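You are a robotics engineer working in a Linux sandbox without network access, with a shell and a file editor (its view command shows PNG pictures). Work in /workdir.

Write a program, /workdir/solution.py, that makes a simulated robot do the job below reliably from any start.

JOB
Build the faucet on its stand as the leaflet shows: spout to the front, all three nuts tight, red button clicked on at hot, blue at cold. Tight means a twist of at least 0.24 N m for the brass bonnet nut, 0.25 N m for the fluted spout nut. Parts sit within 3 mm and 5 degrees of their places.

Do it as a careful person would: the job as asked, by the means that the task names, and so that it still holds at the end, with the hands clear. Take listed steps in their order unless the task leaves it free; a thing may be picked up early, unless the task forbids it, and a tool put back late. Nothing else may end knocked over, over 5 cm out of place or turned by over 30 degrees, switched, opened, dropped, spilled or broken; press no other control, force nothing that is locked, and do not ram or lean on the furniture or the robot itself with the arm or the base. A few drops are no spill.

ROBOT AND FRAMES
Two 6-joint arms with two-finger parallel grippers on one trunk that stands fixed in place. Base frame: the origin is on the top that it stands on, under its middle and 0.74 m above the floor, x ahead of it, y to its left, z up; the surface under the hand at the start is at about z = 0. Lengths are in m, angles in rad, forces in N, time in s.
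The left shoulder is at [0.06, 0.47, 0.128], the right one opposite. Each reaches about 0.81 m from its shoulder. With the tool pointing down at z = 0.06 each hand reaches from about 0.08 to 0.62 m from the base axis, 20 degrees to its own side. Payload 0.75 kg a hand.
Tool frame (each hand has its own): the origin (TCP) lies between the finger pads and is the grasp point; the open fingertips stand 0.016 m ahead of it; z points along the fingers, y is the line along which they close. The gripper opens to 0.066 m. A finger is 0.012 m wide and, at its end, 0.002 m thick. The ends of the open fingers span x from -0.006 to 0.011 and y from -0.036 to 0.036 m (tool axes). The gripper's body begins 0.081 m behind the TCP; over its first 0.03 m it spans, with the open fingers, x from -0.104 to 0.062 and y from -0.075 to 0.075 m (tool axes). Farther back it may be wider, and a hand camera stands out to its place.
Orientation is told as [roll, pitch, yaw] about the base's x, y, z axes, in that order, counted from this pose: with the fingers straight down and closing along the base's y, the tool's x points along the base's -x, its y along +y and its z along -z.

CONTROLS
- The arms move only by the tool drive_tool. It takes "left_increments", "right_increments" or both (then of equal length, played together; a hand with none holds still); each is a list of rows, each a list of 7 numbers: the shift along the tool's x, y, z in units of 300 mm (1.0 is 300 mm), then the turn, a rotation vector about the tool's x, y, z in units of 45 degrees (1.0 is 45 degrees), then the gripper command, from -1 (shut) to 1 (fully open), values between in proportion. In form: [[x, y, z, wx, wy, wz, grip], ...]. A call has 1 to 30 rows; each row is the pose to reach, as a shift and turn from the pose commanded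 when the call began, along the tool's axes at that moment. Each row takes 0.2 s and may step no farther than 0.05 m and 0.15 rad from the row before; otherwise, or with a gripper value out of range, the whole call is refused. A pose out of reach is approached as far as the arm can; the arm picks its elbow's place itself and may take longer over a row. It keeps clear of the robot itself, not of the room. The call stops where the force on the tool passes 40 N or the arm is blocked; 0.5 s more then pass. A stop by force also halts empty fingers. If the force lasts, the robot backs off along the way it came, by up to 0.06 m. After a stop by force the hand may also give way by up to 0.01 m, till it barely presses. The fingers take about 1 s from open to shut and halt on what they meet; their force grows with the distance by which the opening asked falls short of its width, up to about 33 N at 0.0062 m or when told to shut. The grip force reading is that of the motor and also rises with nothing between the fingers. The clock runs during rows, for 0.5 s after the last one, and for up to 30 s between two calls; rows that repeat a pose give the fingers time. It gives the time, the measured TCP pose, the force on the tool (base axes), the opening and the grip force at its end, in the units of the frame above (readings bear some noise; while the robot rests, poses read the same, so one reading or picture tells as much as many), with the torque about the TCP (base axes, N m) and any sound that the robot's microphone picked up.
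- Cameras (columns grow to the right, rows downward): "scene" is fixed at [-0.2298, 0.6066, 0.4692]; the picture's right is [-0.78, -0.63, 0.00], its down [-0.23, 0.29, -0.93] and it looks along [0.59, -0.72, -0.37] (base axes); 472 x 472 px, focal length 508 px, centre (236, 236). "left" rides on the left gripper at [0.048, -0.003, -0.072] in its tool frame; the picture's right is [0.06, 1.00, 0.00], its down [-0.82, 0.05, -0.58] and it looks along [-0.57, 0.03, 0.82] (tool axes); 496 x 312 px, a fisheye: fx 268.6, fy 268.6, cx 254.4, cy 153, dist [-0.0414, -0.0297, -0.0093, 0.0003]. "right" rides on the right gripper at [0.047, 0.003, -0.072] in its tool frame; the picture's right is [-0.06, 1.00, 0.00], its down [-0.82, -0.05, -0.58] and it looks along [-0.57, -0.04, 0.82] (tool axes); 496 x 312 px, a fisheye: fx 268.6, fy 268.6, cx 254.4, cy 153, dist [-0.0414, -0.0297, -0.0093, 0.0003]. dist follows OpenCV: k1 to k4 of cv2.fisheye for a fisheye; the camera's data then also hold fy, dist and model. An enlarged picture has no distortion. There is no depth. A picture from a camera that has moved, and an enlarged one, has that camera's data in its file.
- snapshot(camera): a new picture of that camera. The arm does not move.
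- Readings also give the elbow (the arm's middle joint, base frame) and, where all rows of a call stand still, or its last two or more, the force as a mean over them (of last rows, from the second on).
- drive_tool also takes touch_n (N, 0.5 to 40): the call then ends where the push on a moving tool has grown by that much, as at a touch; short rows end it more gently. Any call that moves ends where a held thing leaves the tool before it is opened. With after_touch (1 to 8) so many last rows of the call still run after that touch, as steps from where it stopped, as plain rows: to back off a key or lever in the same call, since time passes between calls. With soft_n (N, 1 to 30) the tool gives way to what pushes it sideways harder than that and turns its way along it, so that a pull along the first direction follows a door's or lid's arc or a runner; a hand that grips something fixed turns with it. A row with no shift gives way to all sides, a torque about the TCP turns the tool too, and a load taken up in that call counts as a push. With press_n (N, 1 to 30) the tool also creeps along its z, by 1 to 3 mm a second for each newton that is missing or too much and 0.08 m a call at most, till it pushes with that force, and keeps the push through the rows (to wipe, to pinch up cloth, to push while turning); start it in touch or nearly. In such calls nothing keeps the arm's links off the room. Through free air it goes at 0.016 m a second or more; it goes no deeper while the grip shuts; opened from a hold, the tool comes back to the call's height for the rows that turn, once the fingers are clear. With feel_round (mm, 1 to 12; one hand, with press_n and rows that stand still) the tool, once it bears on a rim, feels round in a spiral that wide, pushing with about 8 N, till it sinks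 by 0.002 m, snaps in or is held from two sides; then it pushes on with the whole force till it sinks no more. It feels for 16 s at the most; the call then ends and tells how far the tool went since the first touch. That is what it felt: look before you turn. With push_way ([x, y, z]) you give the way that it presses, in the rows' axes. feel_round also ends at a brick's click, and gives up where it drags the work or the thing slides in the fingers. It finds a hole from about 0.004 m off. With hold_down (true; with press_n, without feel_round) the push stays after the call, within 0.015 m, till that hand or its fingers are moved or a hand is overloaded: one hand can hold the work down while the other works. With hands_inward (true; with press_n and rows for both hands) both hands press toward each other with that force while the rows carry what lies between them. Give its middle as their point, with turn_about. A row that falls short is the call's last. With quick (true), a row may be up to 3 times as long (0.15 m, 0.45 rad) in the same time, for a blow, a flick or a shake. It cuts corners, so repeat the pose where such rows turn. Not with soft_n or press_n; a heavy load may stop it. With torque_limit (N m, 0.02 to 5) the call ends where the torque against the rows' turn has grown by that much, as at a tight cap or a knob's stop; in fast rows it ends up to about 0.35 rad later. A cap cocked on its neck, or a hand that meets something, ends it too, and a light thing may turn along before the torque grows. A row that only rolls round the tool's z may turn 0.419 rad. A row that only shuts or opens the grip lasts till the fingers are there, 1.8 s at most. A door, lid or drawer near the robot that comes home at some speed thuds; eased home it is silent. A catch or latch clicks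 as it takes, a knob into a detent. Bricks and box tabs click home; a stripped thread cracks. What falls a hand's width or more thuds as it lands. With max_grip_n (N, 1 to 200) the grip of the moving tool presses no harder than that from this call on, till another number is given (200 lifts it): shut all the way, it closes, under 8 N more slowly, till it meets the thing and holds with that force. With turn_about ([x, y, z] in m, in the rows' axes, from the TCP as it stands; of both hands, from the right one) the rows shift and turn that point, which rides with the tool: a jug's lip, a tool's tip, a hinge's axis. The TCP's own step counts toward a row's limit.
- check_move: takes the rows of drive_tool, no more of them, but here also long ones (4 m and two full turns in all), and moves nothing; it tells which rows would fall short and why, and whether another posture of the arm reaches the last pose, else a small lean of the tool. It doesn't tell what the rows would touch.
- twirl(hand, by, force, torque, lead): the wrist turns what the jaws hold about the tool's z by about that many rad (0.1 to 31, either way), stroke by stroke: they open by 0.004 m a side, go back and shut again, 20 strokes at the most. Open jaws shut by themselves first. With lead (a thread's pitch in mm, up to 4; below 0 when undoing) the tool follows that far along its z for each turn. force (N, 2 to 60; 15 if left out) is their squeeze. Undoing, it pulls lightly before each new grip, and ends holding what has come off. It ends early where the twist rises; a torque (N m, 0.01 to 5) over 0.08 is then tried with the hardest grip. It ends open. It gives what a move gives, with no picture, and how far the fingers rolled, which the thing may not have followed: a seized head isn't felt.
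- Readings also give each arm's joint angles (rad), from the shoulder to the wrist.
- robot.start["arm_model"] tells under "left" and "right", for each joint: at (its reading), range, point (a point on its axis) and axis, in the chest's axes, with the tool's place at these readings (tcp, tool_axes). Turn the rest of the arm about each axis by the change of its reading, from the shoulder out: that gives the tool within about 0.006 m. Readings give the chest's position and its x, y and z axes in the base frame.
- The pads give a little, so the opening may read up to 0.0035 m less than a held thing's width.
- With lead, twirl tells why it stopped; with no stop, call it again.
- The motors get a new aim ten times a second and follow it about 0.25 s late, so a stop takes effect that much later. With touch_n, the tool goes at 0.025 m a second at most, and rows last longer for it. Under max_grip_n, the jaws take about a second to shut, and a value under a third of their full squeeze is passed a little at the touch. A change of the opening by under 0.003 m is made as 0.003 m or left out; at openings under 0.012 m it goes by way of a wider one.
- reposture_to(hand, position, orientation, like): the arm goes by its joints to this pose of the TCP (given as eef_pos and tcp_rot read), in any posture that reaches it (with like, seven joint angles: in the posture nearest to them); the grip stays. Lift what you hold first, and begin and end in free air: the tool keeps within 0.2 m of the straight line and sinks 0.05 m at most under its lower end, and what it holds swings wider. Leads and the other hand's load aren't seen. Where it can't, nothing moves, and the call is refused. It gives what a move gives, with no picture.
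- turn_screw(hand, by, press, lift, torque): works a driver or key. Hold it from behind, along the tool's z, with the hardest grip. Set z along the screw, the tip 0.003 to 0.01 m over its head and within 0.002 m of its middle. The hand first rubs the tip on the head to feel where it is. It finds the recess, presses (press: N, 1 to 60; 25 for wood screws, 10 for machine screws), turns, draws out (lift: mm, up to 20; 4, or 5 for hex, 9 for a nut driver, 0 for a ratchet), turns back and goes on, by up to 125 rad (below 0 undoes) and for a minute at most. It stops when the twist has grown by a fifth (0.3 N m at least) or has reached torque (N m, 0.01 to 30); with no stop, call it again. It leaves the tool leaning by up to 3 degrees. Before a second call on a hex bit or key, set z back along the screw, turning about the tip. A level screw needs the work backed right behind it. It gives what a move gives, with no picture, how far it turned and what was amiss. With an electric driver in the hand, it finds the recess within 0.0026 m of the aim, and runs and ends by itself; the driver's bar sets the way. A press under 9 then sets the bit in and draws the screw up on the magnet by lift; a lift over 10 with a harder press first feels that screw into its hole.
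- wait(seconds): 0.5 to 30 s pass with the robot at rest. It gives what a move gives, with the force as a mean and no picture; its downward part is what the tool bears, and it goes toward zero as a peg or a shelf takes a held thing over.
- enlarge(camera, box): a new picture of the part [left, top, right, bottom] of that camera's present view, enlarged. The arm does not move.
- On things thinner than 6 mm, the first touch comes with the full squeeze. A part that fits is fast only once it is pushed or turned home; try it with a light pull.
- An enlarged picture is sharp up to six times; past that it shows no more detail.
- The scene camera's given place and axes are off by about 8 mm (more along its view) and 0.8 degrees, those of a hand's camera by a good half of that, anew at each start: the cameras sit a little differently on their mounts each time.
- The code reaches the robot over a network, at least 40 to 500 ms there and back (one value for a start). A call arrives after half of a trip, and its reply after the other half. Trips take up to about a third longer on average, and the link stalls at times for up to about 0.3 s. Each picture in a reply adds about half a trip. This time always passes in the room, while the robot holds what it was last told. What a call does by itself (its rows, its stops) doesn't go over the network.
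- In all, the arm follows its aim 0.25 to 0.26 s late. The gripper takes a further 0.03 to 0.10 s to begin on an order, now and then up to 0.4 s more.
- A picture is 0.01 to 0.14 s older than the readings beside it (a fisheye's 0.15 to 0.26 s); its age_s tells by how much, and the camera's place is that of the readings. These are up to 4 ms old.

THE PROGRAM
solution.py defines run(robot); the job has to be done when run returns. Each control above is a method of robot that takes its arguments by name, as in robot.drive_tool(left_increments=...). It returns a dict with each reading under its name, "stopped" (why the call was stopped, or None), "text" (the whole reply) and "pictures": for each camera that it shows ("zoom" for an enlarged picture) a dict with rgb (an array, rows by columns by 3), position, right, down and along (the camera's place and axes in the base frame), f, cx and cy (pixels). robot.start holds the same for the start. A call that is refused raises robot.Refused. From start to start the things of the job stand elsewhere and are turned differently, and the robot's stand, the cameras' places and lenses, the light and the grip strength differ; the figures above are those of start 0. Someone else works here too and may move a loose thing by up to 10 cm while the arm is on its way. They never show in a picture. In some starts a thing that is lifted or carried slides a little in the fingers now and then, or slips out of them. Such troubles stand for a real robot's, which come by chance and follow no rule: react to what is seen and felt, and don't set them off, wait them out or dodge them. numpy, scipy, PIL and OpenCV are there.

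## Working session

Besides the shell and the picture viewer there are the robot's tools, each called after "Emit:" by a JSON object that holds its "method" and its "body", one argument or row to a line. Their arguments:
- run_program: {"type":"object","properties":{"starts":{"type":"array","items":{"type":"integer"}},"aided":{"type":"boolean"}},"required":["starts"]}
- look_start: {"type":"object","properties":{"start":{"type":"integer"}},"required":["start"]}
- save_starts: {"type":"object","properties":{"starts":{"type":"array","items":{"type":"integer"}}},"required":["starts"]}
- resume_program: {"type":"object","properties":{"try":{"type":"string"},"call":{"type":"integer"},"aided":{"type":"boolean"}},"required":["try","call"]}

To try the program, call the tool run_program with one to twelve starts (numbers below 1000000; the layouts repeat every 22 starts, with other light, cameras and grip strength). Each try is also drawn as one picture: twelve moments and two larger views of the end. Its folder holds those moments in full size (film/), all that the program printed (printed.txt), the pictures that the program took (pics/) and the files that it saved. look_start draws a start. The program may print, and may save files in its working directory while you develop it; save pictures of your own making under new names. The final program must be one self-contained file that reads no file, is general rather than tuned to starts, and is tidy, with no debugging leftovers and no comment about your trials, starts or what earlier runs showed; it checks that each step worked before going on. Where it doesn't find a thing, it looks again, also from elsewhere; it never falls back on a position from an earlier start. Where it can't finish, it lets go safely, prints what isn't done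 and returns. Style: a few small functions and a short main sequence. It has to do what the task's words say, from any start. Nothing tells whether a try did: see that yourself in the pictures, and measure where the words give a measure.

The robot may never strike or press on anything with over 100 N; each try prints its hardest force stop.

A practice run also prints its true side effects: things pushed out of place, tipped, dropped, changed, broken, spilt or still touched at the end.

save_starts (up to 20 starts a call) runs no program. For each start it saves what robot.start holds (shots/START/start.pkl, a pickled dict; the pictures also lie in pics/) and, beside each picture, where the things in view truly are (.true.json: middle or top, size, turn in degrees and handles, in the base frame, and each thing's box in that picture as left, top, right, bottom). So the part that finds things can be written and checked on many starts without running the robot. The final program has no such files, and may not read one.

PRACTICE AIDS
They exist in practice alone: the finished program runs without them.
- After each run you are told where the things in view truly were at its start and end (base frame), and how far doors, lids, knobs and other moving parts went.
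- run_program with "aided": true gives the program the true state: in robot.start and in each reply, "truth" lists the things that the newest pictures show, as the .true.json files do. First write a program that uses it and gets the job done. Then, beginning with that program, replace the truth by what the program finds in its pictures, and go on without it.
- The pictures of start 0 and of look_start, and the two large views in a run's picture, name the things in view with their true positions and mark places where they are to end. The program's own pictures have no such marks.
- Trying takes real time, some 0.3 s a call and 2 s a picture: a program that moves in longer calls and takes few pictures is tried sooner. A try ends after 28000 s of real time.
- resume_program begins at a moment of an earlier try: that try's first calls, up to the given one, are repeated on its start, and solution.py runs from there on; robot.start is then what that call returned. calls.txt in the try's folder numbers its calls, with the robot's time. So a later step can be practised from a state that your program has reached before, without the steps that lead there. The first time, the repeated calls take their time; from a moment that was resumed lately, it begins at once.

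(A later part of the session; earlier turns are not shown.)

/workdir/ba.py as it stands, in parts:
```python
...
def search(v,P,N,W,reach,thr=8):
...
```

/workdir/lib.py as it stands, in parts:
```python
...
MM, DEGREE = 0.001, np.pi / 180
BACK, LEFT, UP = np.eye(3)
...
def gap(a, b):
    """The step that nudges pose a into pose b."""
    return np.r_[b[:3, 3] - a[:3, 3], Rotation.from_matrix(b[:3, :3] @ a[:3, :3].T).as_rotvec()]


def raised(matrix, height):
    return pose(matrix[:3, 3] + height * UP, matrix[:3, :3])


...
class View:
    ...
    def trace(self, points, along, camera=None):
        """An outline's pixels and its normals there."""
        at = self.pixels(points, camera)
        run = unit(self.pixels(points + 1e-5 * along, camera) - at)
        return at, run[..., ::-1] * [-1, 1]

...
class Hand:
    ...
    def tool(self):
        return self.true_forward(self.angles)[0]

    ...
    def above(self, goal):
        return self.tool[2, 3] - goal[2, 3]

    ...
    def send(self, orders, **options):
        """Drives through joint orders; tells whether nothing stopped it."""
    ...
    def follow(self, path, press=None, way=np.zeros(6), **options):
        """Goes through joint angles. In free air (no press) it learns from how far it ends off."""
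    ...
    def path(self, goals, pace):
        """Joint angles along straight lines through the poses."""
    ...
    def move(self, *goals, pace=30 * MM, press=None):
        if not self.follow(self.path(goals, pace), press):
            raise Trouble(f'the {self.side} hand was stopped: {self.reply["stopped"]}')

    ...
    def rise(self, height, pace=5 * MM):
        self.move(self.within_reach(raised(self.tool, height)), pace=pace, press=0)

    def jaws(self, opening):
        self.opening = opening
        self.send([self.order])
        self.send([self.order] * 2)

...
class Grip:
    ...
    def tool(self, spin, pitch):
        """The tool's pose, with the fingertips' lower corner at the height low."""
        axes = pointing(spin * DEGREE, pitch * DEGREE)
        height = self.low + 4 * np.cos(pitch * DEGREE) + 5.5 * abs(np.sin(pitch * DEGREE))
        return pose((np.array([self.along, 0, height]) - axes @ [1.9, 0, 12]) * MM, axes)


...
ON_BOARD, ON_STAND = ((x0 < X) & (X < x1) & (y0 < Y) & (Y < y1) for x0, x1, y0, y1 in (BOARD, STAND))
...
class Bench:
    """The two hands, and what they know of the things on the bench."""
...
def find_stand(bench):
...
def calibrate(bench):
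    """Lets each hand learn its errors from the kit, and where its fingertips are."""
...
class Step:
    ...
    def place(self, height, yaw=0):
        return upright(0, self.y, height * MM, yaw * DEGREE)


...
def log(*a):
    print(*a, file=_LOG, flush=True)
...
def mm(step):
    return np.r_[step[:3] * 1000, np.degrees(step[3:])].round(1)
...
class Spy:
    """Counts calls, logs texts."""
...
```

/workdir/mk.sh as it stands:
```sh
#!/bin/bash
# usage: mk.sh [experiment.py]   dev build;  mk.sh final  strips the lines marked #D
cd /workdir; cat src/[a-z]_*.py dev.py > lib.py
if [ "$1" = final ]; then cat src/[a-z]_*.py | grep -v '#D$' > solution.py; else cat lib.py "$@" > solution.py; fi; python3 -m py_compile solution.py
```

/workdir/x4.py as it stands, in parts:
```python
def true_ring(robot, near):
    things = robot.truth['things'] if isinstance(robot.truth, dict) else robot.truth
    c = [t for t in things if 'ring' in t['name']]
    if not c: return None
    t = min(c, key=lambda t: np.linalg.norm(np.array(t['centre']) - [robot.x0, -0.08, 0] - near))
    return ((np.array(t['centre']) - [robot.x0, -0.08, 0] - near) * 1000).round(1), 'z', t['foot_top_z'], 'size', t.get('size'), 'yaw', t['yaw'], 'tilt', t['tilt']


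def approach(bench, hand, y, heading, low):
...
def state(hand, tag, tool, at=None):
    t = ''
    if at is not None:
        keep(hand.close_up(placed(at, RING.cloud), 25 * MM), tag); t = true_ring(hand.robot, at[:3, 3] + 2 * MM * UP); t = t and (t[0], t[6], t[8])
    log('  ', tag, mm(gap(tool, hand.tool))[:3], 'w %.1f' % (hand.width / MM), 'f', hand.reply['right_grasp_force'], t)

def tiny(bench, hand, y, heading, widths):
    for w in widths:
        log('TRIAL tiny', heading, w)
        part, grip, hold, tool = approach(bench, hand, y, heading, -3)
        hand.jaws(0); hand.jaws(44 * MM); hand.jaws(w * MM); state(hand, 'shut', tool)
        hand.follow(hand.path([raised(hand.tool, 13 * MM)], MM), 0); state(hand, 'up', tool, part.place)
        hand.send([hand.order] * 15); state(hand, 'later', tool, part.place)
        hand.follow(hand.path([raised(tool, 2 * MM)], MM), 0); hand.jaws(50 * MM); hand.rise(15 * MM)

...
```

```bash
cd /workdir; cat > rl <<'P'
#!/bin/bash
for d in /workdir/runs/$1*; do sed 's/  */ /g; s/\[ /[/g; s/array//g; s/\. / /g; s/\.\]/]/g' $d/dev.log | grep -vE "tips|locate|pre seal|held seal|level|sink|reach|laid|${2:-zzz}" | sed "s/drive_tool: stopped in//; s/(right hand).*left the tool.*/LEFT/" | tr '\n' '|' | sed 's/TRIAL/\nT/g' | cut -c1-${3:-420}; done
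P
chmod +x rl; ./rl 054 zzz 700
```

```text
T tiny 90 39| yaw -90.0| shut [-0.9 -0.5 -1.3] w 38.9 f 0.1 | up [-0.8 -0.2 10.8] w 38.9 f 0.6 (([-0.9, -0.7, 12 ]), -90.0, 0)| later [0.2 0.4 12.4] w 38.9 f 0.3 (([0.1, -0.7, 14 ]), -90.0, 0)|
T tiny 90 38.7| yaw -90.0| shut [-0.2 -0.6 0.2] w 38.9 f 0.5 | up [-0.5 -0.3 12 ] w 38.9 f 0.7 (([-0.3, -0.6, 12 ]), -90.0, 0)| later [0.1 -0.4 13.4] w 38.9 f 0.3 (([0.7, -0.6, 13 ]), -90.0, 0)|
T tiny 90 38.4| yaw -90.0| #75  row 1 LEFT| shut [1.8 0.9 0.4] w 38.0 f 30.1 | up [2.5 0.4 13 ] w 38.3 f 0.0 (([1.5, -1.4, -0 ]), -92.0, 0)| later [2.8 0.4 14.7] w 38.3 f 0.1 (([1.5, -1.4, -0 ]), -92.0, 0)|
T tiny 90 38.1|TROUBLE not on the peg (([-17.6, -0.2, 10 ]), 'z', [0.01, 0.053], 'size', [0.039, 0.039, 0.004], 'yaw', -91.0, 'tilt', 90)|
T tiny 75 37.8| yaw -90.0| shut [-0.1 -0.3 -0.2] w 38.0 f 0.1 | up [0.8 -0.2 12.5] w 38.0 f 0.0 (([0 , -0.1, -0 ]), -90.0, 0)| later [1.6 -0.2 14.1] w 38.0 f 0.1 (([0 , -0.1, -0 ]), -90.0, 0)|
T tiny 75 37.5|TROUBLE not on the peg (([-16.3, 4.8, 9 ]), 'z', [0.007, 0.055], 'size', [0.039, 0.039, 0.004], 'yaw', -105.0, 'tilt', 90)|

T drag 90 90 4 42| yaw -90.0| shut [-0.5 0.6 -0.8] w 38.6 f 4.3 | up [1.4 0.1 7.1] w 37.9 f 4.2 (([0.9, -0.6, 4 ]), -90.0, 0)| drag [1.4 3.3 9.1] w 38.5 f 5.4 (([0.9, 1.4, 5 ]), -93.0, 2)| drag [1.3 4 7.5] w 38.6 f 6.0 (([0.9, 1.4, 3 ]), -93.0, 7)| #35  row 10 LEFT| drag [-0.5 19.8 7 ] w 22.5 f 0.0 (([-1.1, -2.6, -0 ]), -92.0, 0)| drag [-0.1 24 9.2] w 0.0 f 25.7 (([-0.1, -2.6, -0 ]), -86.0, 0)| end [-0 23.7 40.5] w 51.9 f 0.1 (([-0.1, -2.6, -0 ]), -86.0, 0)|
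T drag 0 180 2 42| yaw -90.0| shut [-0.6 2 -2.5] w 45.6 f 1.3 | up [-0.5 -0.1 5.1] w 38.4 f 4.9 (([0.5, 0.5, 4 ]), -91.0, 1)| drag [-5 1.3 4.3] w 38.8 f 3.2 (([-2.5, 1.5, 3 ]), -89.0, 1)| drag [-11.8 0.1 3.8] w 37.4 f 3.3 (([-2.5, 0.5, 1 ]), -83.0, 4)| #59  row 5 LEFT| drag [-17.9 0.6 2.5] w 27.4 f 4.1 (([1.5, 1.5, 0 ]), -91.0, 0)| #61  row 4 LEFT| drag [-22.4 1 0.8] w 19.6 f 9.3 (([0.5, 1.5, 0 ]), -90.0, 0)| end [-23 -0.7 25.7] w 51.7 f 0.1 (([0.5, 1.5, 0 ]), -90.0, 0)|

T slow 90 -1.5 0.3| yaw -90.0| shut [-0.5 -0 -1.3] w 37.8 f 33.0 | up [-0.2 0 13.5] w 17.3 f 33.0 | high [-0.8 0 31 ] w 17.3 f 33.4 (([-0.8, 1.9, 31 ]), -81.0, 0)| shut [-0.5 -1 -0.4] w 20.4 f 0.0| lifted w 20.4| wiggle 1.2 [-0.4 0.4 1.7]|
T slow 90 -1.5 0.3| yaw -81.0| shut [1.2 -1 -0.2] w 37.3 f 32.9 | up [2.4 -0.6 14.2] w 17.2 f 33.3 | high [3.1 -0 29.8] w 17.2 f 32.8 (([3.8, 0.3, 29 ]), -88.0, 0)| shut [1.1 1.2 0.6] w 21.1 f 0.0| lifted w 21.1|
T slow 90 -1.5 0.3| yaw -89.0| shut [0.3 -0.1 0.9] w 37.8 f 32.8 | #143  row 16 LEFT| up [0.9 0.9 9.3] w 6.0 f 32.8 | high [0.9 0.9 9.3] w 6.0 f 32.8 (([16.6, 1.9, 6 ]), -82.0, 14)|
T slow 90 -2.5 0.3| yaw -90.0| shut [-0.8 0.5 -0.1] w 37.8 f 32.8 | up [0.3 0.3 8.7] w 22.4 f 33.2 | high [0.5 0.3 24.6] w 17.4 f 33.4 (([1.4, -0.4, 24 ]), -89.0, 1)| shut [-0.2 -0.4 -0.4] w 20.7 f 0.1| lifted w 20.8| wiggle 1.2 [-0.2 0.8 3 ]| wiggle 2.2 [0.9 1.1 3.2]| wiggle 3.2 [0.6 0.5 3.1]| wiggle 4.2 [0.4 0.8 3.1]|TROUBLE the seal ring does not go on|

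T slow 90 -2.5 0.6| yaw -90.0| shut [-0.1 0.5 -1.8] w 38.0 f 28.2 | up [-0.3 0.5 6.3] w 22.8 f 28.8 | high [0.7 0.3 22.5] w 17.0 f 28.8 (([1 , 2.4, 20 ]), -105.0, 1)| #59  row 1 (right hand): the force on the tool passed its limit at 47 N (the readings are from after the stop); the commanded pose is now the measured one| shut [1.9 0.2 1.9] w 25.6 f 0.0|TROUBLE the seal ring is not in the fingers|
T slow 90 -1.5 0.6| yaw -90.0| shut [-0.2 -0.1 -0.4] w 38.0 f 29.2 | up [-0.8 -0.5 8.3] w 22.3 f 28.9 | high [-0.3 -0.6 24.5] w 17.4 f 28.8 (([-0.3, -0.6, 24 ]), -90.0, 0)|TROUBLE the seal ring is not where it was|

T slow 90 -2.5 1| yaw -90.0| shut [-0.8 -0 -0.1] w 37.8 f 29.7 | up [-0.3 0.5 9.2] w 22.4 f 30.0 | high [-0.7 0.3 22.8] w 16.4 f 30.0 (([-0.7, -2.3, 29 ]), -92.0, 6)| shut [0.4 0.8 -0.5] w 20.6 f 0.1| lifted w 20.6| wiggle 1.2 [0.3 1 3.4]| wiggle 2.2 [-0.6 1.5 3.2]| wiggle 3.2 [0.8 1.3 3.3]| wiggle 4.2 [-1.1 1.7 3.3]|TROUBLE the seal ring does not go on|
T slow 75 -2.5 0.4| yaw -90.0| shut [1.3 2.8 8.9] w 27.3 f 30.0 | up [-3 6.4 10.6] w 5.9 f 30.3 | high [-3 6.4 10.6] w 5.9 f 30.3 (([10.2, 2.8, 1 ]), -83.0, 2)|
T slow 75 -2.5 0.4|TROUBLE not on the peg (([8.5, 2.6, 0 ]), 'z', [0.02, 0.024], 'size', [0.039, 0.039, 0.004], 'yaw', -85.0, 'tilt', 0)|
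```

```bash
cd /workdir; python3 - <<'P'
s=open('x4.py').read()
s=s[:s.index('def tiny(')]+'''
def scan(bench, hand, y, heading, widths):
    log('TRIAL scan', heading)
    part, grip, hold, tool = approach(bench, hand, y, heading, -3)
    for _ in range(4):
        if np.linalg.norm(gap(tool, hand.tool)[:2]) < 0.5 * MM: break
        hand.move(tool, pace=4 * MM)
    log('  at', mm(gap(tool, hand.tool))[:3])
    for w in widths:
        hand.opening = 43.5 * MM; hand.send([hand.order]); hand.opening = w * MM; fs = []
        for _ in range(3):
            hand.send([hand.order]); fs.append(hand.reply['right_grasp_force'])
        log('%.1f: %.1f' % (w, hand.width / MM), *fs)
    hand.jaws(50 * MM); hand.rise(15 * MM)

def tiny(bench, hand, y, heading, widths):
    for w in widths:
        log('TRIAL tiny', heading, w)
        part, grip, hold, tool = approach(bench, hand, y, heading, -3)
        for _ in range(4):
            if np.linalg.norm(gap(tool, hand.tool)[:2]) < 0.5 * MM: break
            hand.move(tool, pace=4 * MM)
        hand.jaws(w * MM); state(hand, 'shut', tool)
        hand.follow(hand.path([raised(hand.tool, 10 * MM)], MM), 0); state(hand, 'up', tool, part.place)
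        hand.send([hand.order] * 15); state(hand, 'later', tool, part.place)
        if true_ring(hand.robot, part.place[:3, 3] + 2 * MM * UP)[0][2] > hand.above(tool) / MM - 4:
            hand.move(raised(tool, 8 * MM), pace=MM); hand.follow(hand.path([raised(tool, 2 * MM)], MM), 0)
        hand.jaws(50 * MM); hand.rise(15 * MM)

def run(robot):
    k = int(os.getcwd().split('start')[-1]) - 100
    robot = Spy(robot); bench = Bench(robot); find_stand(bench)
    robot.x0 = 0.289 if bench.hands[0].kit[0, 3] < 0.34 else 0.389
    bench.hands = bench.hands[:1]; calibrate(bench); hand = bench.hands[0]
    bench.clutter = ON_BOARD * 0.09
    jobs = [(-245, scan, 90, np.arange(39.6, 37.7, -0.2)), (-315, scan, 75, np.arange(38.4, 36.5, -0.2)),
            (-245, tiny, 90, (39, 38.7, 38.4, 38.1, 37.8)), (-315, tiny, 75, (37.6, 37.3, 37, 36.7, 36.4))]
    for y, job, *args in jobs:
        try: job(bench, hand, y, *args)
        except Trouble as t:
            log('TROUBLE', t); hand.load = None; hand.jaws(50 * MM); hand.rise(30 * MM)
'''
open('x5.py','w').write(s)
P
./mk.sh x5.py
```

```text
(no output)
```

Emit:
{"method": "run_program", "body": {
  "starts": [105,106,107],
  "aided": true
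}}

```text
start 105: the program ran to its end; ended at 410 s after 279 calls; force stops 0; side effects: none; picture: runs/055_start105/film.png
truly, at the start (base frame, m): chrome deck plate middle [0.409, -0.08, 0.019], turned -90.0 degrees; valve cartridge middle [0.246, 0.115, 0.047], turned -90.0 degrees; fiber gasket middle [0.246, 0.172, 0.022], turned -90.0 degrees; chrome dome middle [0.316, 0.128, 0.031], turned -90.0 degrees; cross handle middle [0.171, 0.206, 0.01], turned -68.0 degrees; spout seal ring middle [0.44, -0.325, 0.022], turned -90.0 degrees; valve cartridge middle [0.246, -0.275, 0.047], turned -90.0 degrees; fiber gasket middle [0.246, -0.332, 0.022], turned -90.0 degrees; chrome dome middle [0.316, -0.288, 0.031], turned -90.0 degrees; cross handle middle [0.329, -0.378, 0.022], turned -90.0 degrees; spout seal ring middle [0.44, -0.395, 0.022], turned -90.0 degrees; swing spout middle [0.439, 0.169, 0.045], turned -180.0 degrees; spray diverter middle [0.384, -0.33, 0.03], turned -90.0 degrees; brass bonnet nut middle [0.252, 0.235, 0.023], turned -90.0 degrees; red index button middle [0.382, 0.185, 0.019], turned -90.0 degrees; brass bonnet nut middle [0.252, -0.395, 0.023], turned -90.0 degrees
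truly, at the end (base frame, m): chrome deck plate middle [0.409, -0.08, 0.019], turned -90.0 degrees; valve cartridge middle [0.246, 0.115, 0.047], turned -90.0 degrees; fiber gasket middle [0.246, 0.172, 0.022], turned -90.0 degrees; chrome dome middle [0.316, 0.128, 0.031], turned -90.0 degrees; cross handle middle [0.171, 0.206, 0.01], turned -68.0 degrees; spout seal ring middle [0.44, -0.324, 0.022], turned -90.0 degrees; valve cartridge middle [0.246, -0.275, 0.047], turned -90.0 degrees; fiber gasket middle [0.246, -0.332, 0.022], turned -90.0 degrees; chrome dome middle [0.316, -0.288, 0.031], turned -90.0 degrees; cross handle middle [0.329, -0.378, 0.022], turned -90.0 degrees; spout seal ring middle [0.44, -0.395, 0.022], turned -87.0 degrees; swing spout middle [0.439, 0.169, 0.045], turned -180.0 degrees; spray diverter middle [0.384, -0.33, 0.03], turned -90.0 degrees; brass bonnet nut middle [0.252, 0.235, 0.023], turned -90.0 degrees; red index button middle [0.382, 0.185, 0.019], turned -90.0 degrees; brass bonnet nut middle [0.252, -0.395, 0.023], turned -90.0 degrees

start 106: the program ran to its end; ended at 414 s after 234 calls; force stops 0; side effects: none; picture: runs/055_start106/film.png
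truly, at the start (base frame, m): chrome deck plate middle [0.409, -0.08, 0.019], turned -90.0 degrees; valve cartridge middle [0.246, 0.115, 0.047], turned -90.0 degrees; fiber gasket middle [0.246, 0.172, 0.022], turned -90.0 degrees; chrome dome middle [0.316, 0.128, 0.031], turned -90.0 degrees; cross handle middle [0.15, 0.133, 0.01], turned 147.0 degrees; spout seal ring middle [0.44, -0.325, 0.022], turned -90.0 degrees; valve cartridge middle [0.246, -0.275, 0.047], turned -90.0 degrees; fiber gasket middle [0.246, -0.332, 0.022], turned -90.0 degrees; chrome dome middle [0.316, -0.288, 0.031], turned -90.0 degrees; cross handle middle [0.329, -0.395, 0.022], turned -130.0 degrees; spout seal ring middle [0.44, -0.395, 0.022], turned -90.0 degrees; swing spout middle [0.439, 0.169, 0.045], turned -180.0 degrees; spray diverter middle [0.416, -0.442, 0.018], turned 42.0 degrees; brass bonnet nut middle [0.244, 0.239, 0.023], turned -39.0 degrees; red index button middle [0.382, 0.185, 0.019], turned -90.0 degrees; brass bonnet nut middle [0.252, -0.395, 0.023], turned -90.0 degrees
truly, at the end (base frame, m): chrome deck plate middle [0.409, -0.08, 0.019], turned -90.0 degrees; valve cartridge middle [0.246, 0.115, 0.047], turned -90.0 degrees; fiber gasket middle [0.246, 0.172, 0.022], turned -90.0 degrees; chrome dome middle [0.316, 0.128, 0.031], turned -90.0 degrees; cross handle middle [0.15, 0.133, 0.01], turned 147.0 degrees; spout seal ring middle [0.439, -0.327, 0.022], turned -91.0 degrees; valve cartridge middle [0.246, -0.275, 0.047], turned -90.0 degrees; fiber gasket middle [0.246, -0.332, 0.022], turned -90.0 degrees; chrome dome middle [0.316, -0.288, 0.031], turned -90.0 degrees; cross handle middle [0.329, -0.395, 0.022], turned -130.0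 degrees; spout seal ring middle [0.442, -0.396, 0.022], turned -90.0 degrees; swing spout middle [0.439, 0.169, 0.045], turned -180.0 degrees; spray diverter middle [0.416, -0.442, 0.018], turned 42.0 degrees; brass bonnet nut middle [0.244, 0.239, 0.023], turned -39.0 degrees; red index button middle [0.382, 0.185, 0.019], turned -90.0 degrees; brass bonnet nut middle [0.252, -0.395, 0.023], turned -90.0 degrees

start 107: the program ran to its end; ended at 438 s after 271 calls; force stops 0; side effects: none; picture: runs/055_start107/film.png
truly, at the start (base frame, m): chrome deck plate middle [0.409, -0.08, 0.019], turned -90.0 degrees; valve cartridge middle [0.246, 0.115, 0.047], turned -90.0 degrees; fiber gasket middle [0.246, 0.172, 0.022], turned -90.0 degrees; chrome dome middle [0.301, 0.144, 0.031], turned -14.0 degrees; cross handle middle [0.329, 0.218, 0.022], turned -90.0 degrees; spout seal ring middle [0.44, -0.325, 0.022], turned -90.0 degrees; valve cartridge middle [0.246, -0.275, 0.047], turned -90.0 degrees; fiber gasket middle [0.246, -0.332, 0.022], turned -90.0 degrees; chrome dome middle [0.316, -0.288, 0.031], turned -90.0 degrees; cross handle middle [0.308, -0.406, 0.022], turned 97.0 degrees; spout seal ring middle [0.44, -0.395, 0.022], turned -90.0 degrees; swing spout middle [0.439, 0.169, 0.045], turned -180.0 degrees; spray diverter middle [0.384, -0.33, 0.03], turned -90.0 degrees; brass bonnet nut middle [0.252, 0.235, 0.023], turned -90.0 degrees; red index button middle [0.382, 0.185, 0.019], turned -90.0 degrees; brass bonnet nut middle [0.236, -0.379, 0.023], turned 15.0 degrees
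truly, at the end (base frame, m): chrome deck plate middle [0.409, -0.08, 0.019], turned -90.0 degrees; valve cartridge middle [0.246, 0.115, 0.047], turned -90.0 degrees; fiber gasket middle [0.246, 0.172, 0.022], turned -90.0 degrees; chrome dome middle [0.301, 0.144, 0.031], turned -14.0 degrees; cross handle middle [0.329, 0.218, 0.022], turned -90.0 degrees; spout seal ring middle [0.444, -0.326, 0.026], turned -106.0 degrees; valve cartridge middle [0.246, -0.275, 0.047], turned -90.0 degrees; fiber gasket middle [0.246, -0.332, 0.022], turned -90.0 degrees; chrome dome middle [0.316, -0.288, 0.031], turned -90.0 degrees; cross handle middle [0.308, -0.406, 0.022], turned 98.0 degrees; spout seal ring middle [0.444, -0.395, 0.026], turned -90.0 degrees; swing spout middle [0.439, 0.169, 0.045], turned -180.0 degrees; spray diverter middle [0.384, -0.33, 0.03], turned -90.0 degrees; brass bonnet nut middle [0.252, 0.235, 0.023], turned -90.0 degrees; red index button middle [0.382, 0.185, 0.019], turned -90.0 degrees; brass bonnet nut middle [0.236, -0.379, 0.023], turned 15.0 degrees
```

```bash
cd /workdir; ./rl 055 zzz 700
```

```text
T scan 90| yaw -90.0| at [-0.8 0.6 0.4]|39.6: 39.9 0.1 0.1 0.1|39.4: 39.0 0.0 0.8 0.2|39.2: 39.0 0.0 0.1 0.1|39.0: 39.0 0.1 0.1 0.1|38.8: 39.0 0.0 0.0 0.1|38.6: 39.0 0.1 0.0 0.0|38.4: 38.7 3.2 2.8 1.9|38.2: 38.7 2.9 2.9 2.7|38.0: 38.7 3.2 3.7 3.6|37.8: 38.7 3.3 3.5 3.1|
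T scan 75| yaw -90.0| at [-0.4 0.1 -0.4]|38.4: 38.7 0.0 0.1 0.1|38.2: 38.7 0.0 0.2 0.0|38.0: 37.8 0.5 0.8 0.4|37.8: 37.8 0.0 0.1 0.0|37.6: 37.8 0.0 0.2 0.1|37.4: 37.8 0.0 0.1 0.0|37.2: 37.8 0.0 0.1 0.1|37.0: 37.5 2.9 2.7 3.0|36.8: 37.5 3.1 3.5 3.8|36.6: 37.5 3.8 3.2 3.2|
T tiny 90 39| yaw -90.0| shut [0.6 -0.7 -1 ] w 39.0 f 1.9 | up [0.5 -0.8 9.4] w 38.7 f 1.1 (([0.9, 0.7, 10 ]), -90.0, 0)| later [1.6 -0.3 11.3] w 38.7 f 1.1 (([1.9, 0.7, 12 ]), -90.0, 1)|
T tiny 90 38.7| yaw -90.0| shut [-0.1 -0.3 0.4] w 39.0 f 0.4 | up [0.3 -0.1 10.1] w 39.0 f 0.8 (([0.7, -0.4, 10 ]), -90.0, 0)| later [1.2 0.2 11.7] w 39.0 f 0.2 (([1.7, 0.6, 12 ]), -90.0, 0)|
T tiny 90 38.4| yaw -90.0| shut [-0.1 -0.3 -0.6] w 38.7 f 2.3 | #174  row 8 LEFT| up [1.7 -0.1 6.8] w 38.7 f 2.3 (([1.9, -0.4, 5 ]), -90.0, 1)| later [1.8 0.2 7 ] w 38.7 f 2.6 (([1.9, 0.6, 5 ]), -90.0, 1)| #178  row 5 LEFT|TROUBLE the right hand was stopped: stopped in row 5 LEFT|
T tiny 75 37.6| yaw -90.0| shut [-0.4 0.1 -0.3] w 37.8 f 0.0 | up [-0.5 0.2 10.4] w 37.8 f 0.2 (([0.1, -0.5, 0 ]), -90.0, 0)| later [0.7 0.4 12.5] w 37.8 f 0.1 (([0.1, -0.5, 0 ]), -90.0, 0)|
T tiny 75 37.3| yaw -90.0| shut [1.1 1 0.9] w 37.5 f 1.9 | #210  row 10 LEFT| up [1.3 1.4 8.5] w 36.9 f 1.6 (([1 , -0.7, 5 ]), -90.0, 4)| later [1.4 1.3 8.6] w 37.5 f 2.4 (([1 , -0.7, 5 ]), -90.0, 4)|
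T tiny 75 37| yaw -90.0| shut [0.5 0.8 1.4] w 37.8 f 3.8 | #233  row 9 LEFT| up [0.6 0.5 8.1] w 37.2 f 2.4 (([1 , -0.1, 4 ]), -89.0, 0)| later [0.6 0.5 8.2] w 37.8 f 3.4 (([1 , -0.1, 4 ]), -89.0, 0)|
T tiny 75 36.7| yaw -89.0| shut [-0.3 -0.2 0.6] w 37.5 f 3.4 | up [-0.1 0 10.6] w 36.9 f 1.0 (([0.1, -0.5, 9 ]), -89.0, 0)| later [1.1 0 12.2] w 36.9 f 0.9 (([1.1, -0.5, 11 ]), -89.0, 0)|
T tiny 75 36.4| yaw -89.0| shut [-2 -0.7 -1.5] w 37.5 f 3.7 | #273  row 10 LEFT| up [-2 -0.5 6.2] w 36.9 f 0.1 (([-1.5, 0.4, -0 ]), -87.0, 0)| later [-1.5 -0.4 6.6] w 37.8 f 4.5 (([-1.5, 0.4, -0 ]), -87.0, 0)|

T scan 90| yaw -90.0| at [-0.2 -0.2 -0.5]|39.6: 40.0 0.1 0.0 0.0|39.4: 39.0 0.3 0.3 0.1|39.2: 39.1 0.4 0.5 0.1|39.0: 39.1 0.0 0.1 0.1|38.8: 39.1 0.1 0.2 0.1|38.6: 39.1 0.1 0.0 0.0|38.4: 38.7 2.5 3.0 2.3|38.2: 38.7 3.6 3.2 3.2|38.0: 38.7 3.7 3.4 3.0|37.8: 38.7 4.3 4.3 3.9|
T scan 75| yaw -90.0| at [-0.2 0.4 -0.3]|38.4: 38.7 0.0 0.0 0.1|38.2: 38.7 0.1 0.0 0.0|38.0: 38.0 1.5 1.3 0.8|37.8: 38.0 0.1 0.1 0.0|37.6: 38.0 1.0 0.6 0.1|37.4: 37.6 2.0 1.8 1.9|37.2: 37.7 0.7 0.1 0.2|37.0: 37.4 2.9 2.9 3.2|36.8: 37.4 3.6 3.0 3.2|36.6: 37.4 3.8 3.8 3.8|
T tiny 90 39| yaw -90.0| shut [-0.8 -0.2 -2.2] w 39.0 f 0.3 | up [-0.4 0.2 7.5] w 39.0 f 0.4 (([-0.4, 1 , 10 ]), -90.0, 0)| later [0.8 0.6 10 ] w 39.0 f 0.0 (([0.6, 1 , 13 ]), -90.0, 1)|
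T tiny 90 38.7| yaw -90.0| shut [0.3 0.8 1 ] w 39.0 f 0.1 | up [0.8 1.2 11.3] w 39.0 f 0.1 (([1.4, 0.7, 11 ]), -90.0, 1)| later [1.8 1.7 13.2] w 39.0 f 0.0 (([2.4, 1.7, 13 ]), -90.0, 1)|
T tiny 90 38.4| yaw -90.0| shut [-0.8 -0.1 -2 ] w 38.7 f 2.4 | #172  row 11 LEFT| up [-0.9 -0.2 5.4] w 38.5 f 1.5 (([-0.8, 0.6, 4 ]), -91.0, 1)| later [-0.8 0 5.4] w 38.7 f 3.0 (([-0.8, 0.6, 4 ]), -91.0, 1)| #176  row 5 LEFT|TROUBLE the right hand was stopped: stopped in row 5 LEFT|
T tiny 75 37.6| yaw -90.0| shut [0 -0.4 -0.3] w 38.0 f 0.7 | up [0.1 -0.2 9.4] w 38.0 f 0.2 (([0.2, 0.7, 2 ]), -90.0, 7)| later [1 0.1 11.2] w 38.2 f 1.6 (([0.2, 0.7, 2 ]), -90.0, 10)|
T tiny 75 37.3| yaw -90.0| shut [-0.4 0.3 -0.3] w 37.6 f 2.1 | up [-0.7 -0.1 10 ] w 37.3 f 1.3 (([0.3, 0.2, 10 ]), -90.0, 0)| later [0.5 0.2 12 ] w 37.3 f 0.8 (([1.3, 0.2, 11 ]), -90.0, 0)|
T tiny 75 37| yaw -90.0| shut [0.4 0.6 2 ] w 37.4 f 3.0 | up [0.6 1 13.1] w 37.2 f 1.4 (([1.5, 0.7, 11 ]), -90.0, 0)| later [2 1.1 14.9] w 37.2 f 2.0 (([2.5, 0.7, 13 ]), -90.0, 0)| #231  row 10 LEFT|TROUBLE the right hand was stopped: stopped in row 10 LEFT|

T scan 90| yaw -90.0| at [-0 0.2 0.3]|39.6: 39.9 0.1 0.0 0.0|39.4: 39.1 0.1 0.2 0.1|39.2: 39.1 0.6 0.4 1.1|39.0: 39.5 0.2 0.7 1.1|38.8: 38.8 1.8 1.3 1.1|38.6: 39.1 0.7 0.8 0.7|38.4: 38.8 1.8 2.0 1.9|38.2: 39.1 0.8 0.6 1.0|38.0: 38.0 1.1 0.3 0.1|37.8: 38.0 0.1 0.0 0.1|
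T scan 75| yaw -90.0| at [-0.1 0.2 -0.3]|38.4: 38.0 0.0 0.1 0.0|38.2: 38.0 0.1 0.1 0.1|38.0: 38.0 0.1 0.1 0.1|37.8: 38.0 0.1 0.0 0.0|37.6: 38.0 0.2 0.1 0.0|37.4: 37.6 1.5 2.7 2.0|37.2: 37.6 0.0 0.4 0.0|37.0: 37.6 2.4 3.2 3.1|36.8: 37.6 3.5 3.0 3.3|36.6: 37.2 7.1 6.9 6.5|
T tiny 90 39| yaw -94.0| shut [0 0.5 -0.4] w 39.1 f 1.3 | up [0.4 1.1 7.6] w 39.1 f 0.1 (([-0.2, -0 , -0 ]), -96.0, 0)| later [1.2 1.1 9.7] w 39.1 f 0.2 (([-0.2, -0 , -0 ]), -96.0, 0)|
T tiny 90 38.7| yaw -96.0| shut [0.2 0.6 0.5] w 39.1 f 1.4 | up [0.3 0.8 10 ] w 39.1 f 0.0 (([-0.2, -0.1, -0 ]), -99.0, 0)| later [1.1 1.1 11.9] w 39.1 f 0.0 (([-0.2, -0.1, -0 ]), -99.0, 0)|
T tiny 90 38.4| yaw -99.0| shut [0.2 0.6 0.4] w 38.4 f 1.5 | up [1.3 1.2 10.8] w 38.0 f 0.1 (([1.4, -0 , 4 ]), -103.0, 15)| later [1.9 1.7 12.7] w 38.0 f 0.0 (([1.4, -1 , 4 ]), -106.0, 16)|
T tiny 90 38.1|TROUBLE not on the peg (([1 , -3.8, 4 ]), 'z', [0.018, 0.033], 'size', [0.039, 0.039, 0.004], 'yaw', -106.0, 'tilt', 16)|
T tiny 75 37.6| yaw -90.0| shut [-0.4 0 -0.5] w 38.0 f 0.1 | up [-0.2 0.2 7.7] w 38.0 f 0.1 (([-0.2, -0.4, 0 ]), -90.0, 0)| later [0.7 0.4 9.6] w 38.0 f 0.1 (([-0.2, -0.4, 0 ]), -90.0, 0)|
T tiny 75 37.3| yaw -90.0| shut [-0 0.2 -0.1] w 37.6 f 1.5 | up [-0.1 0.3 8.2] w 36.9 f 0.1 (([-0.1, 0.6, -0 ]), -90.0, 0)| later [1.1 0.5 10.3] w 36.9 f 0.1 (([-0.1, 0.6, -0 ]), -90.0, 0)|
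T tiny 75 37| yaw -90.0| #237  row 1 LEFT| shut [0.7 -0.3 -0.1] w 36.9 f 31.4 | up [1.9 -1 11.8] w 37.6 f 0.0 (([0.9, -0.1, -0 ]), -88.0, 0)| later [3.1 -0.8 13.4] w 37.6 f 0.1 (([0.9, -0.1, -0 ]), -88.0, 0)|
T tiny 75 36.7| yaw -88.0| shut [1.4 -0.3 1 ] w 37.6 f 7.1 | #259  row 12 LEFT| up [2 0 10.1] w 36.9 f 0.1 (([2.5, 0.2, 4 ]), -90.0, 15)| later [2.2 0.1 10.2] w 36.9 f 0.3 (([3.5, 1.2, 4 ]), -90.0, 15)|
T tiny 75 36.4|TROUBLE not on the peg (([1.2, -1.9, 4 ]), 'z', [0.018, 0.033], 'size', [0.039, 0.039, 0.004], 'yaw', -90.0, 'tilt', 16)|
```

```bash
cd /workdir; python3 - <<'P'
import re
for k in (105,107):
    seq=[];last=None
    for l in open('runs/055_start%d/trace.log'%k):
        m=re.search(r'w ([\d.]+)/([\d.]+)',l); a,c=map(float,m.groups())
        if (a,c)!=last: seq.append('%g>%g'%(c,a))
        last=(a,c)
    print(k,' '.join(seq)[:2300]); print()
P
```

```text
105 66>66 52>51.9 43.5>42.9 39.6>39.9 43.5>42.9 39.4>39 43.5>42.9 39.2>39 43.5>42.9 39>39 43.5>42.9 38.8>39 43.5>42.9 38.6>39 43.5>42.9 38.4>38.7 43.5>43.8 38.2>38.7 43.5>43.8 38>38.7 43.5>43.8 37.8>38.7 50>49.8 66>65.7 52>51.6 43.5>43.8 38.4>38.7 43.5>43.8 38.2>38.7 43.5>43.8 38>37.8 43.5>43.8 37.8>37.8 43.5>43.8 37.6>37.8 43.5>43.8 37.4>37.8 43.5>43.8 37.2>37.8 43.5>43.8 37>37.5 43.5>43.5 36.8>37.5 43.5>43.5 36.6>37.5 50>50.4 66>65.4 52>51.6 39>39 39>38.7 39>39 50>49.8 66>66 52>51.9 38.7>39 50>50.1 66>66 52>51.9 38.4>38.7 50>49.8 66>65.7 52>51.9 37.6>37.8 50>49.8 66>65.7 52>51.9 37.3>37.5 37.3>36.9 37.3>37.5 50>49.5 66>65.7 52>51.6 37>37.8 37>37.2 37>37.8 50>49.8 66>65.7 52>51.6 36.7>37.5 36.7>36.9 36.7>37.5 50>49.5 66>65.7 52>51.6 36.4>37.5 36.4>36.9 36.4>37.8 50>49.8

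107 66>66.1 52>52.1 43.5>42.9 39.6>39.9 43.5>42.9 39.4>39.1 43.5>42.9 39.2>39.1 43.5>43.3 39>39.5 43.5>43.3 38.8>38.8 43.5>43.7 38.6>39.1 43.5>42.9 38.4>38.8 43.5>43.7 38.2>39.1 43.5>42.9 38>38.4 38>38 43.5>42.9 37.8>38 50>50.2 66>66.1 52>52.1 43.5>42.9 38.4>38 43.5>42.9 38.2>38 43.5>42.9 38>38 43.5>42.9 37.8>38 43.5>42.9 37.6>38 43.5>42.9 37.4>37.6 43.5>43.7 37.2>37.6 43.5>43.7 37>37.6 43.5>43.7 36.8>37.6 43.5>43.7 36.6>37.2 50>50.5 66>66.1 52>52.1 39>39.1 50>50.2 66>66.1 52>52.1 38.7>39.1 50>50.2 66>66.1 52>52.1 38.4>38.4 38.4>38 50>50.2 66>66.1 50>50.2 66>66.1 52>52.1 37.6>38 50>50.2 66>66.1 52>52.1 37.3>37.6 37.3>36.9 50>50.2 66>66.1 52>52.1 37>36.9 37>37.6 50>50.5 66>66.1 52>52.1 36.7>37.2 36.7>37.6 36.7>36.9 50>49.8 66>65.7 50>49.8
```

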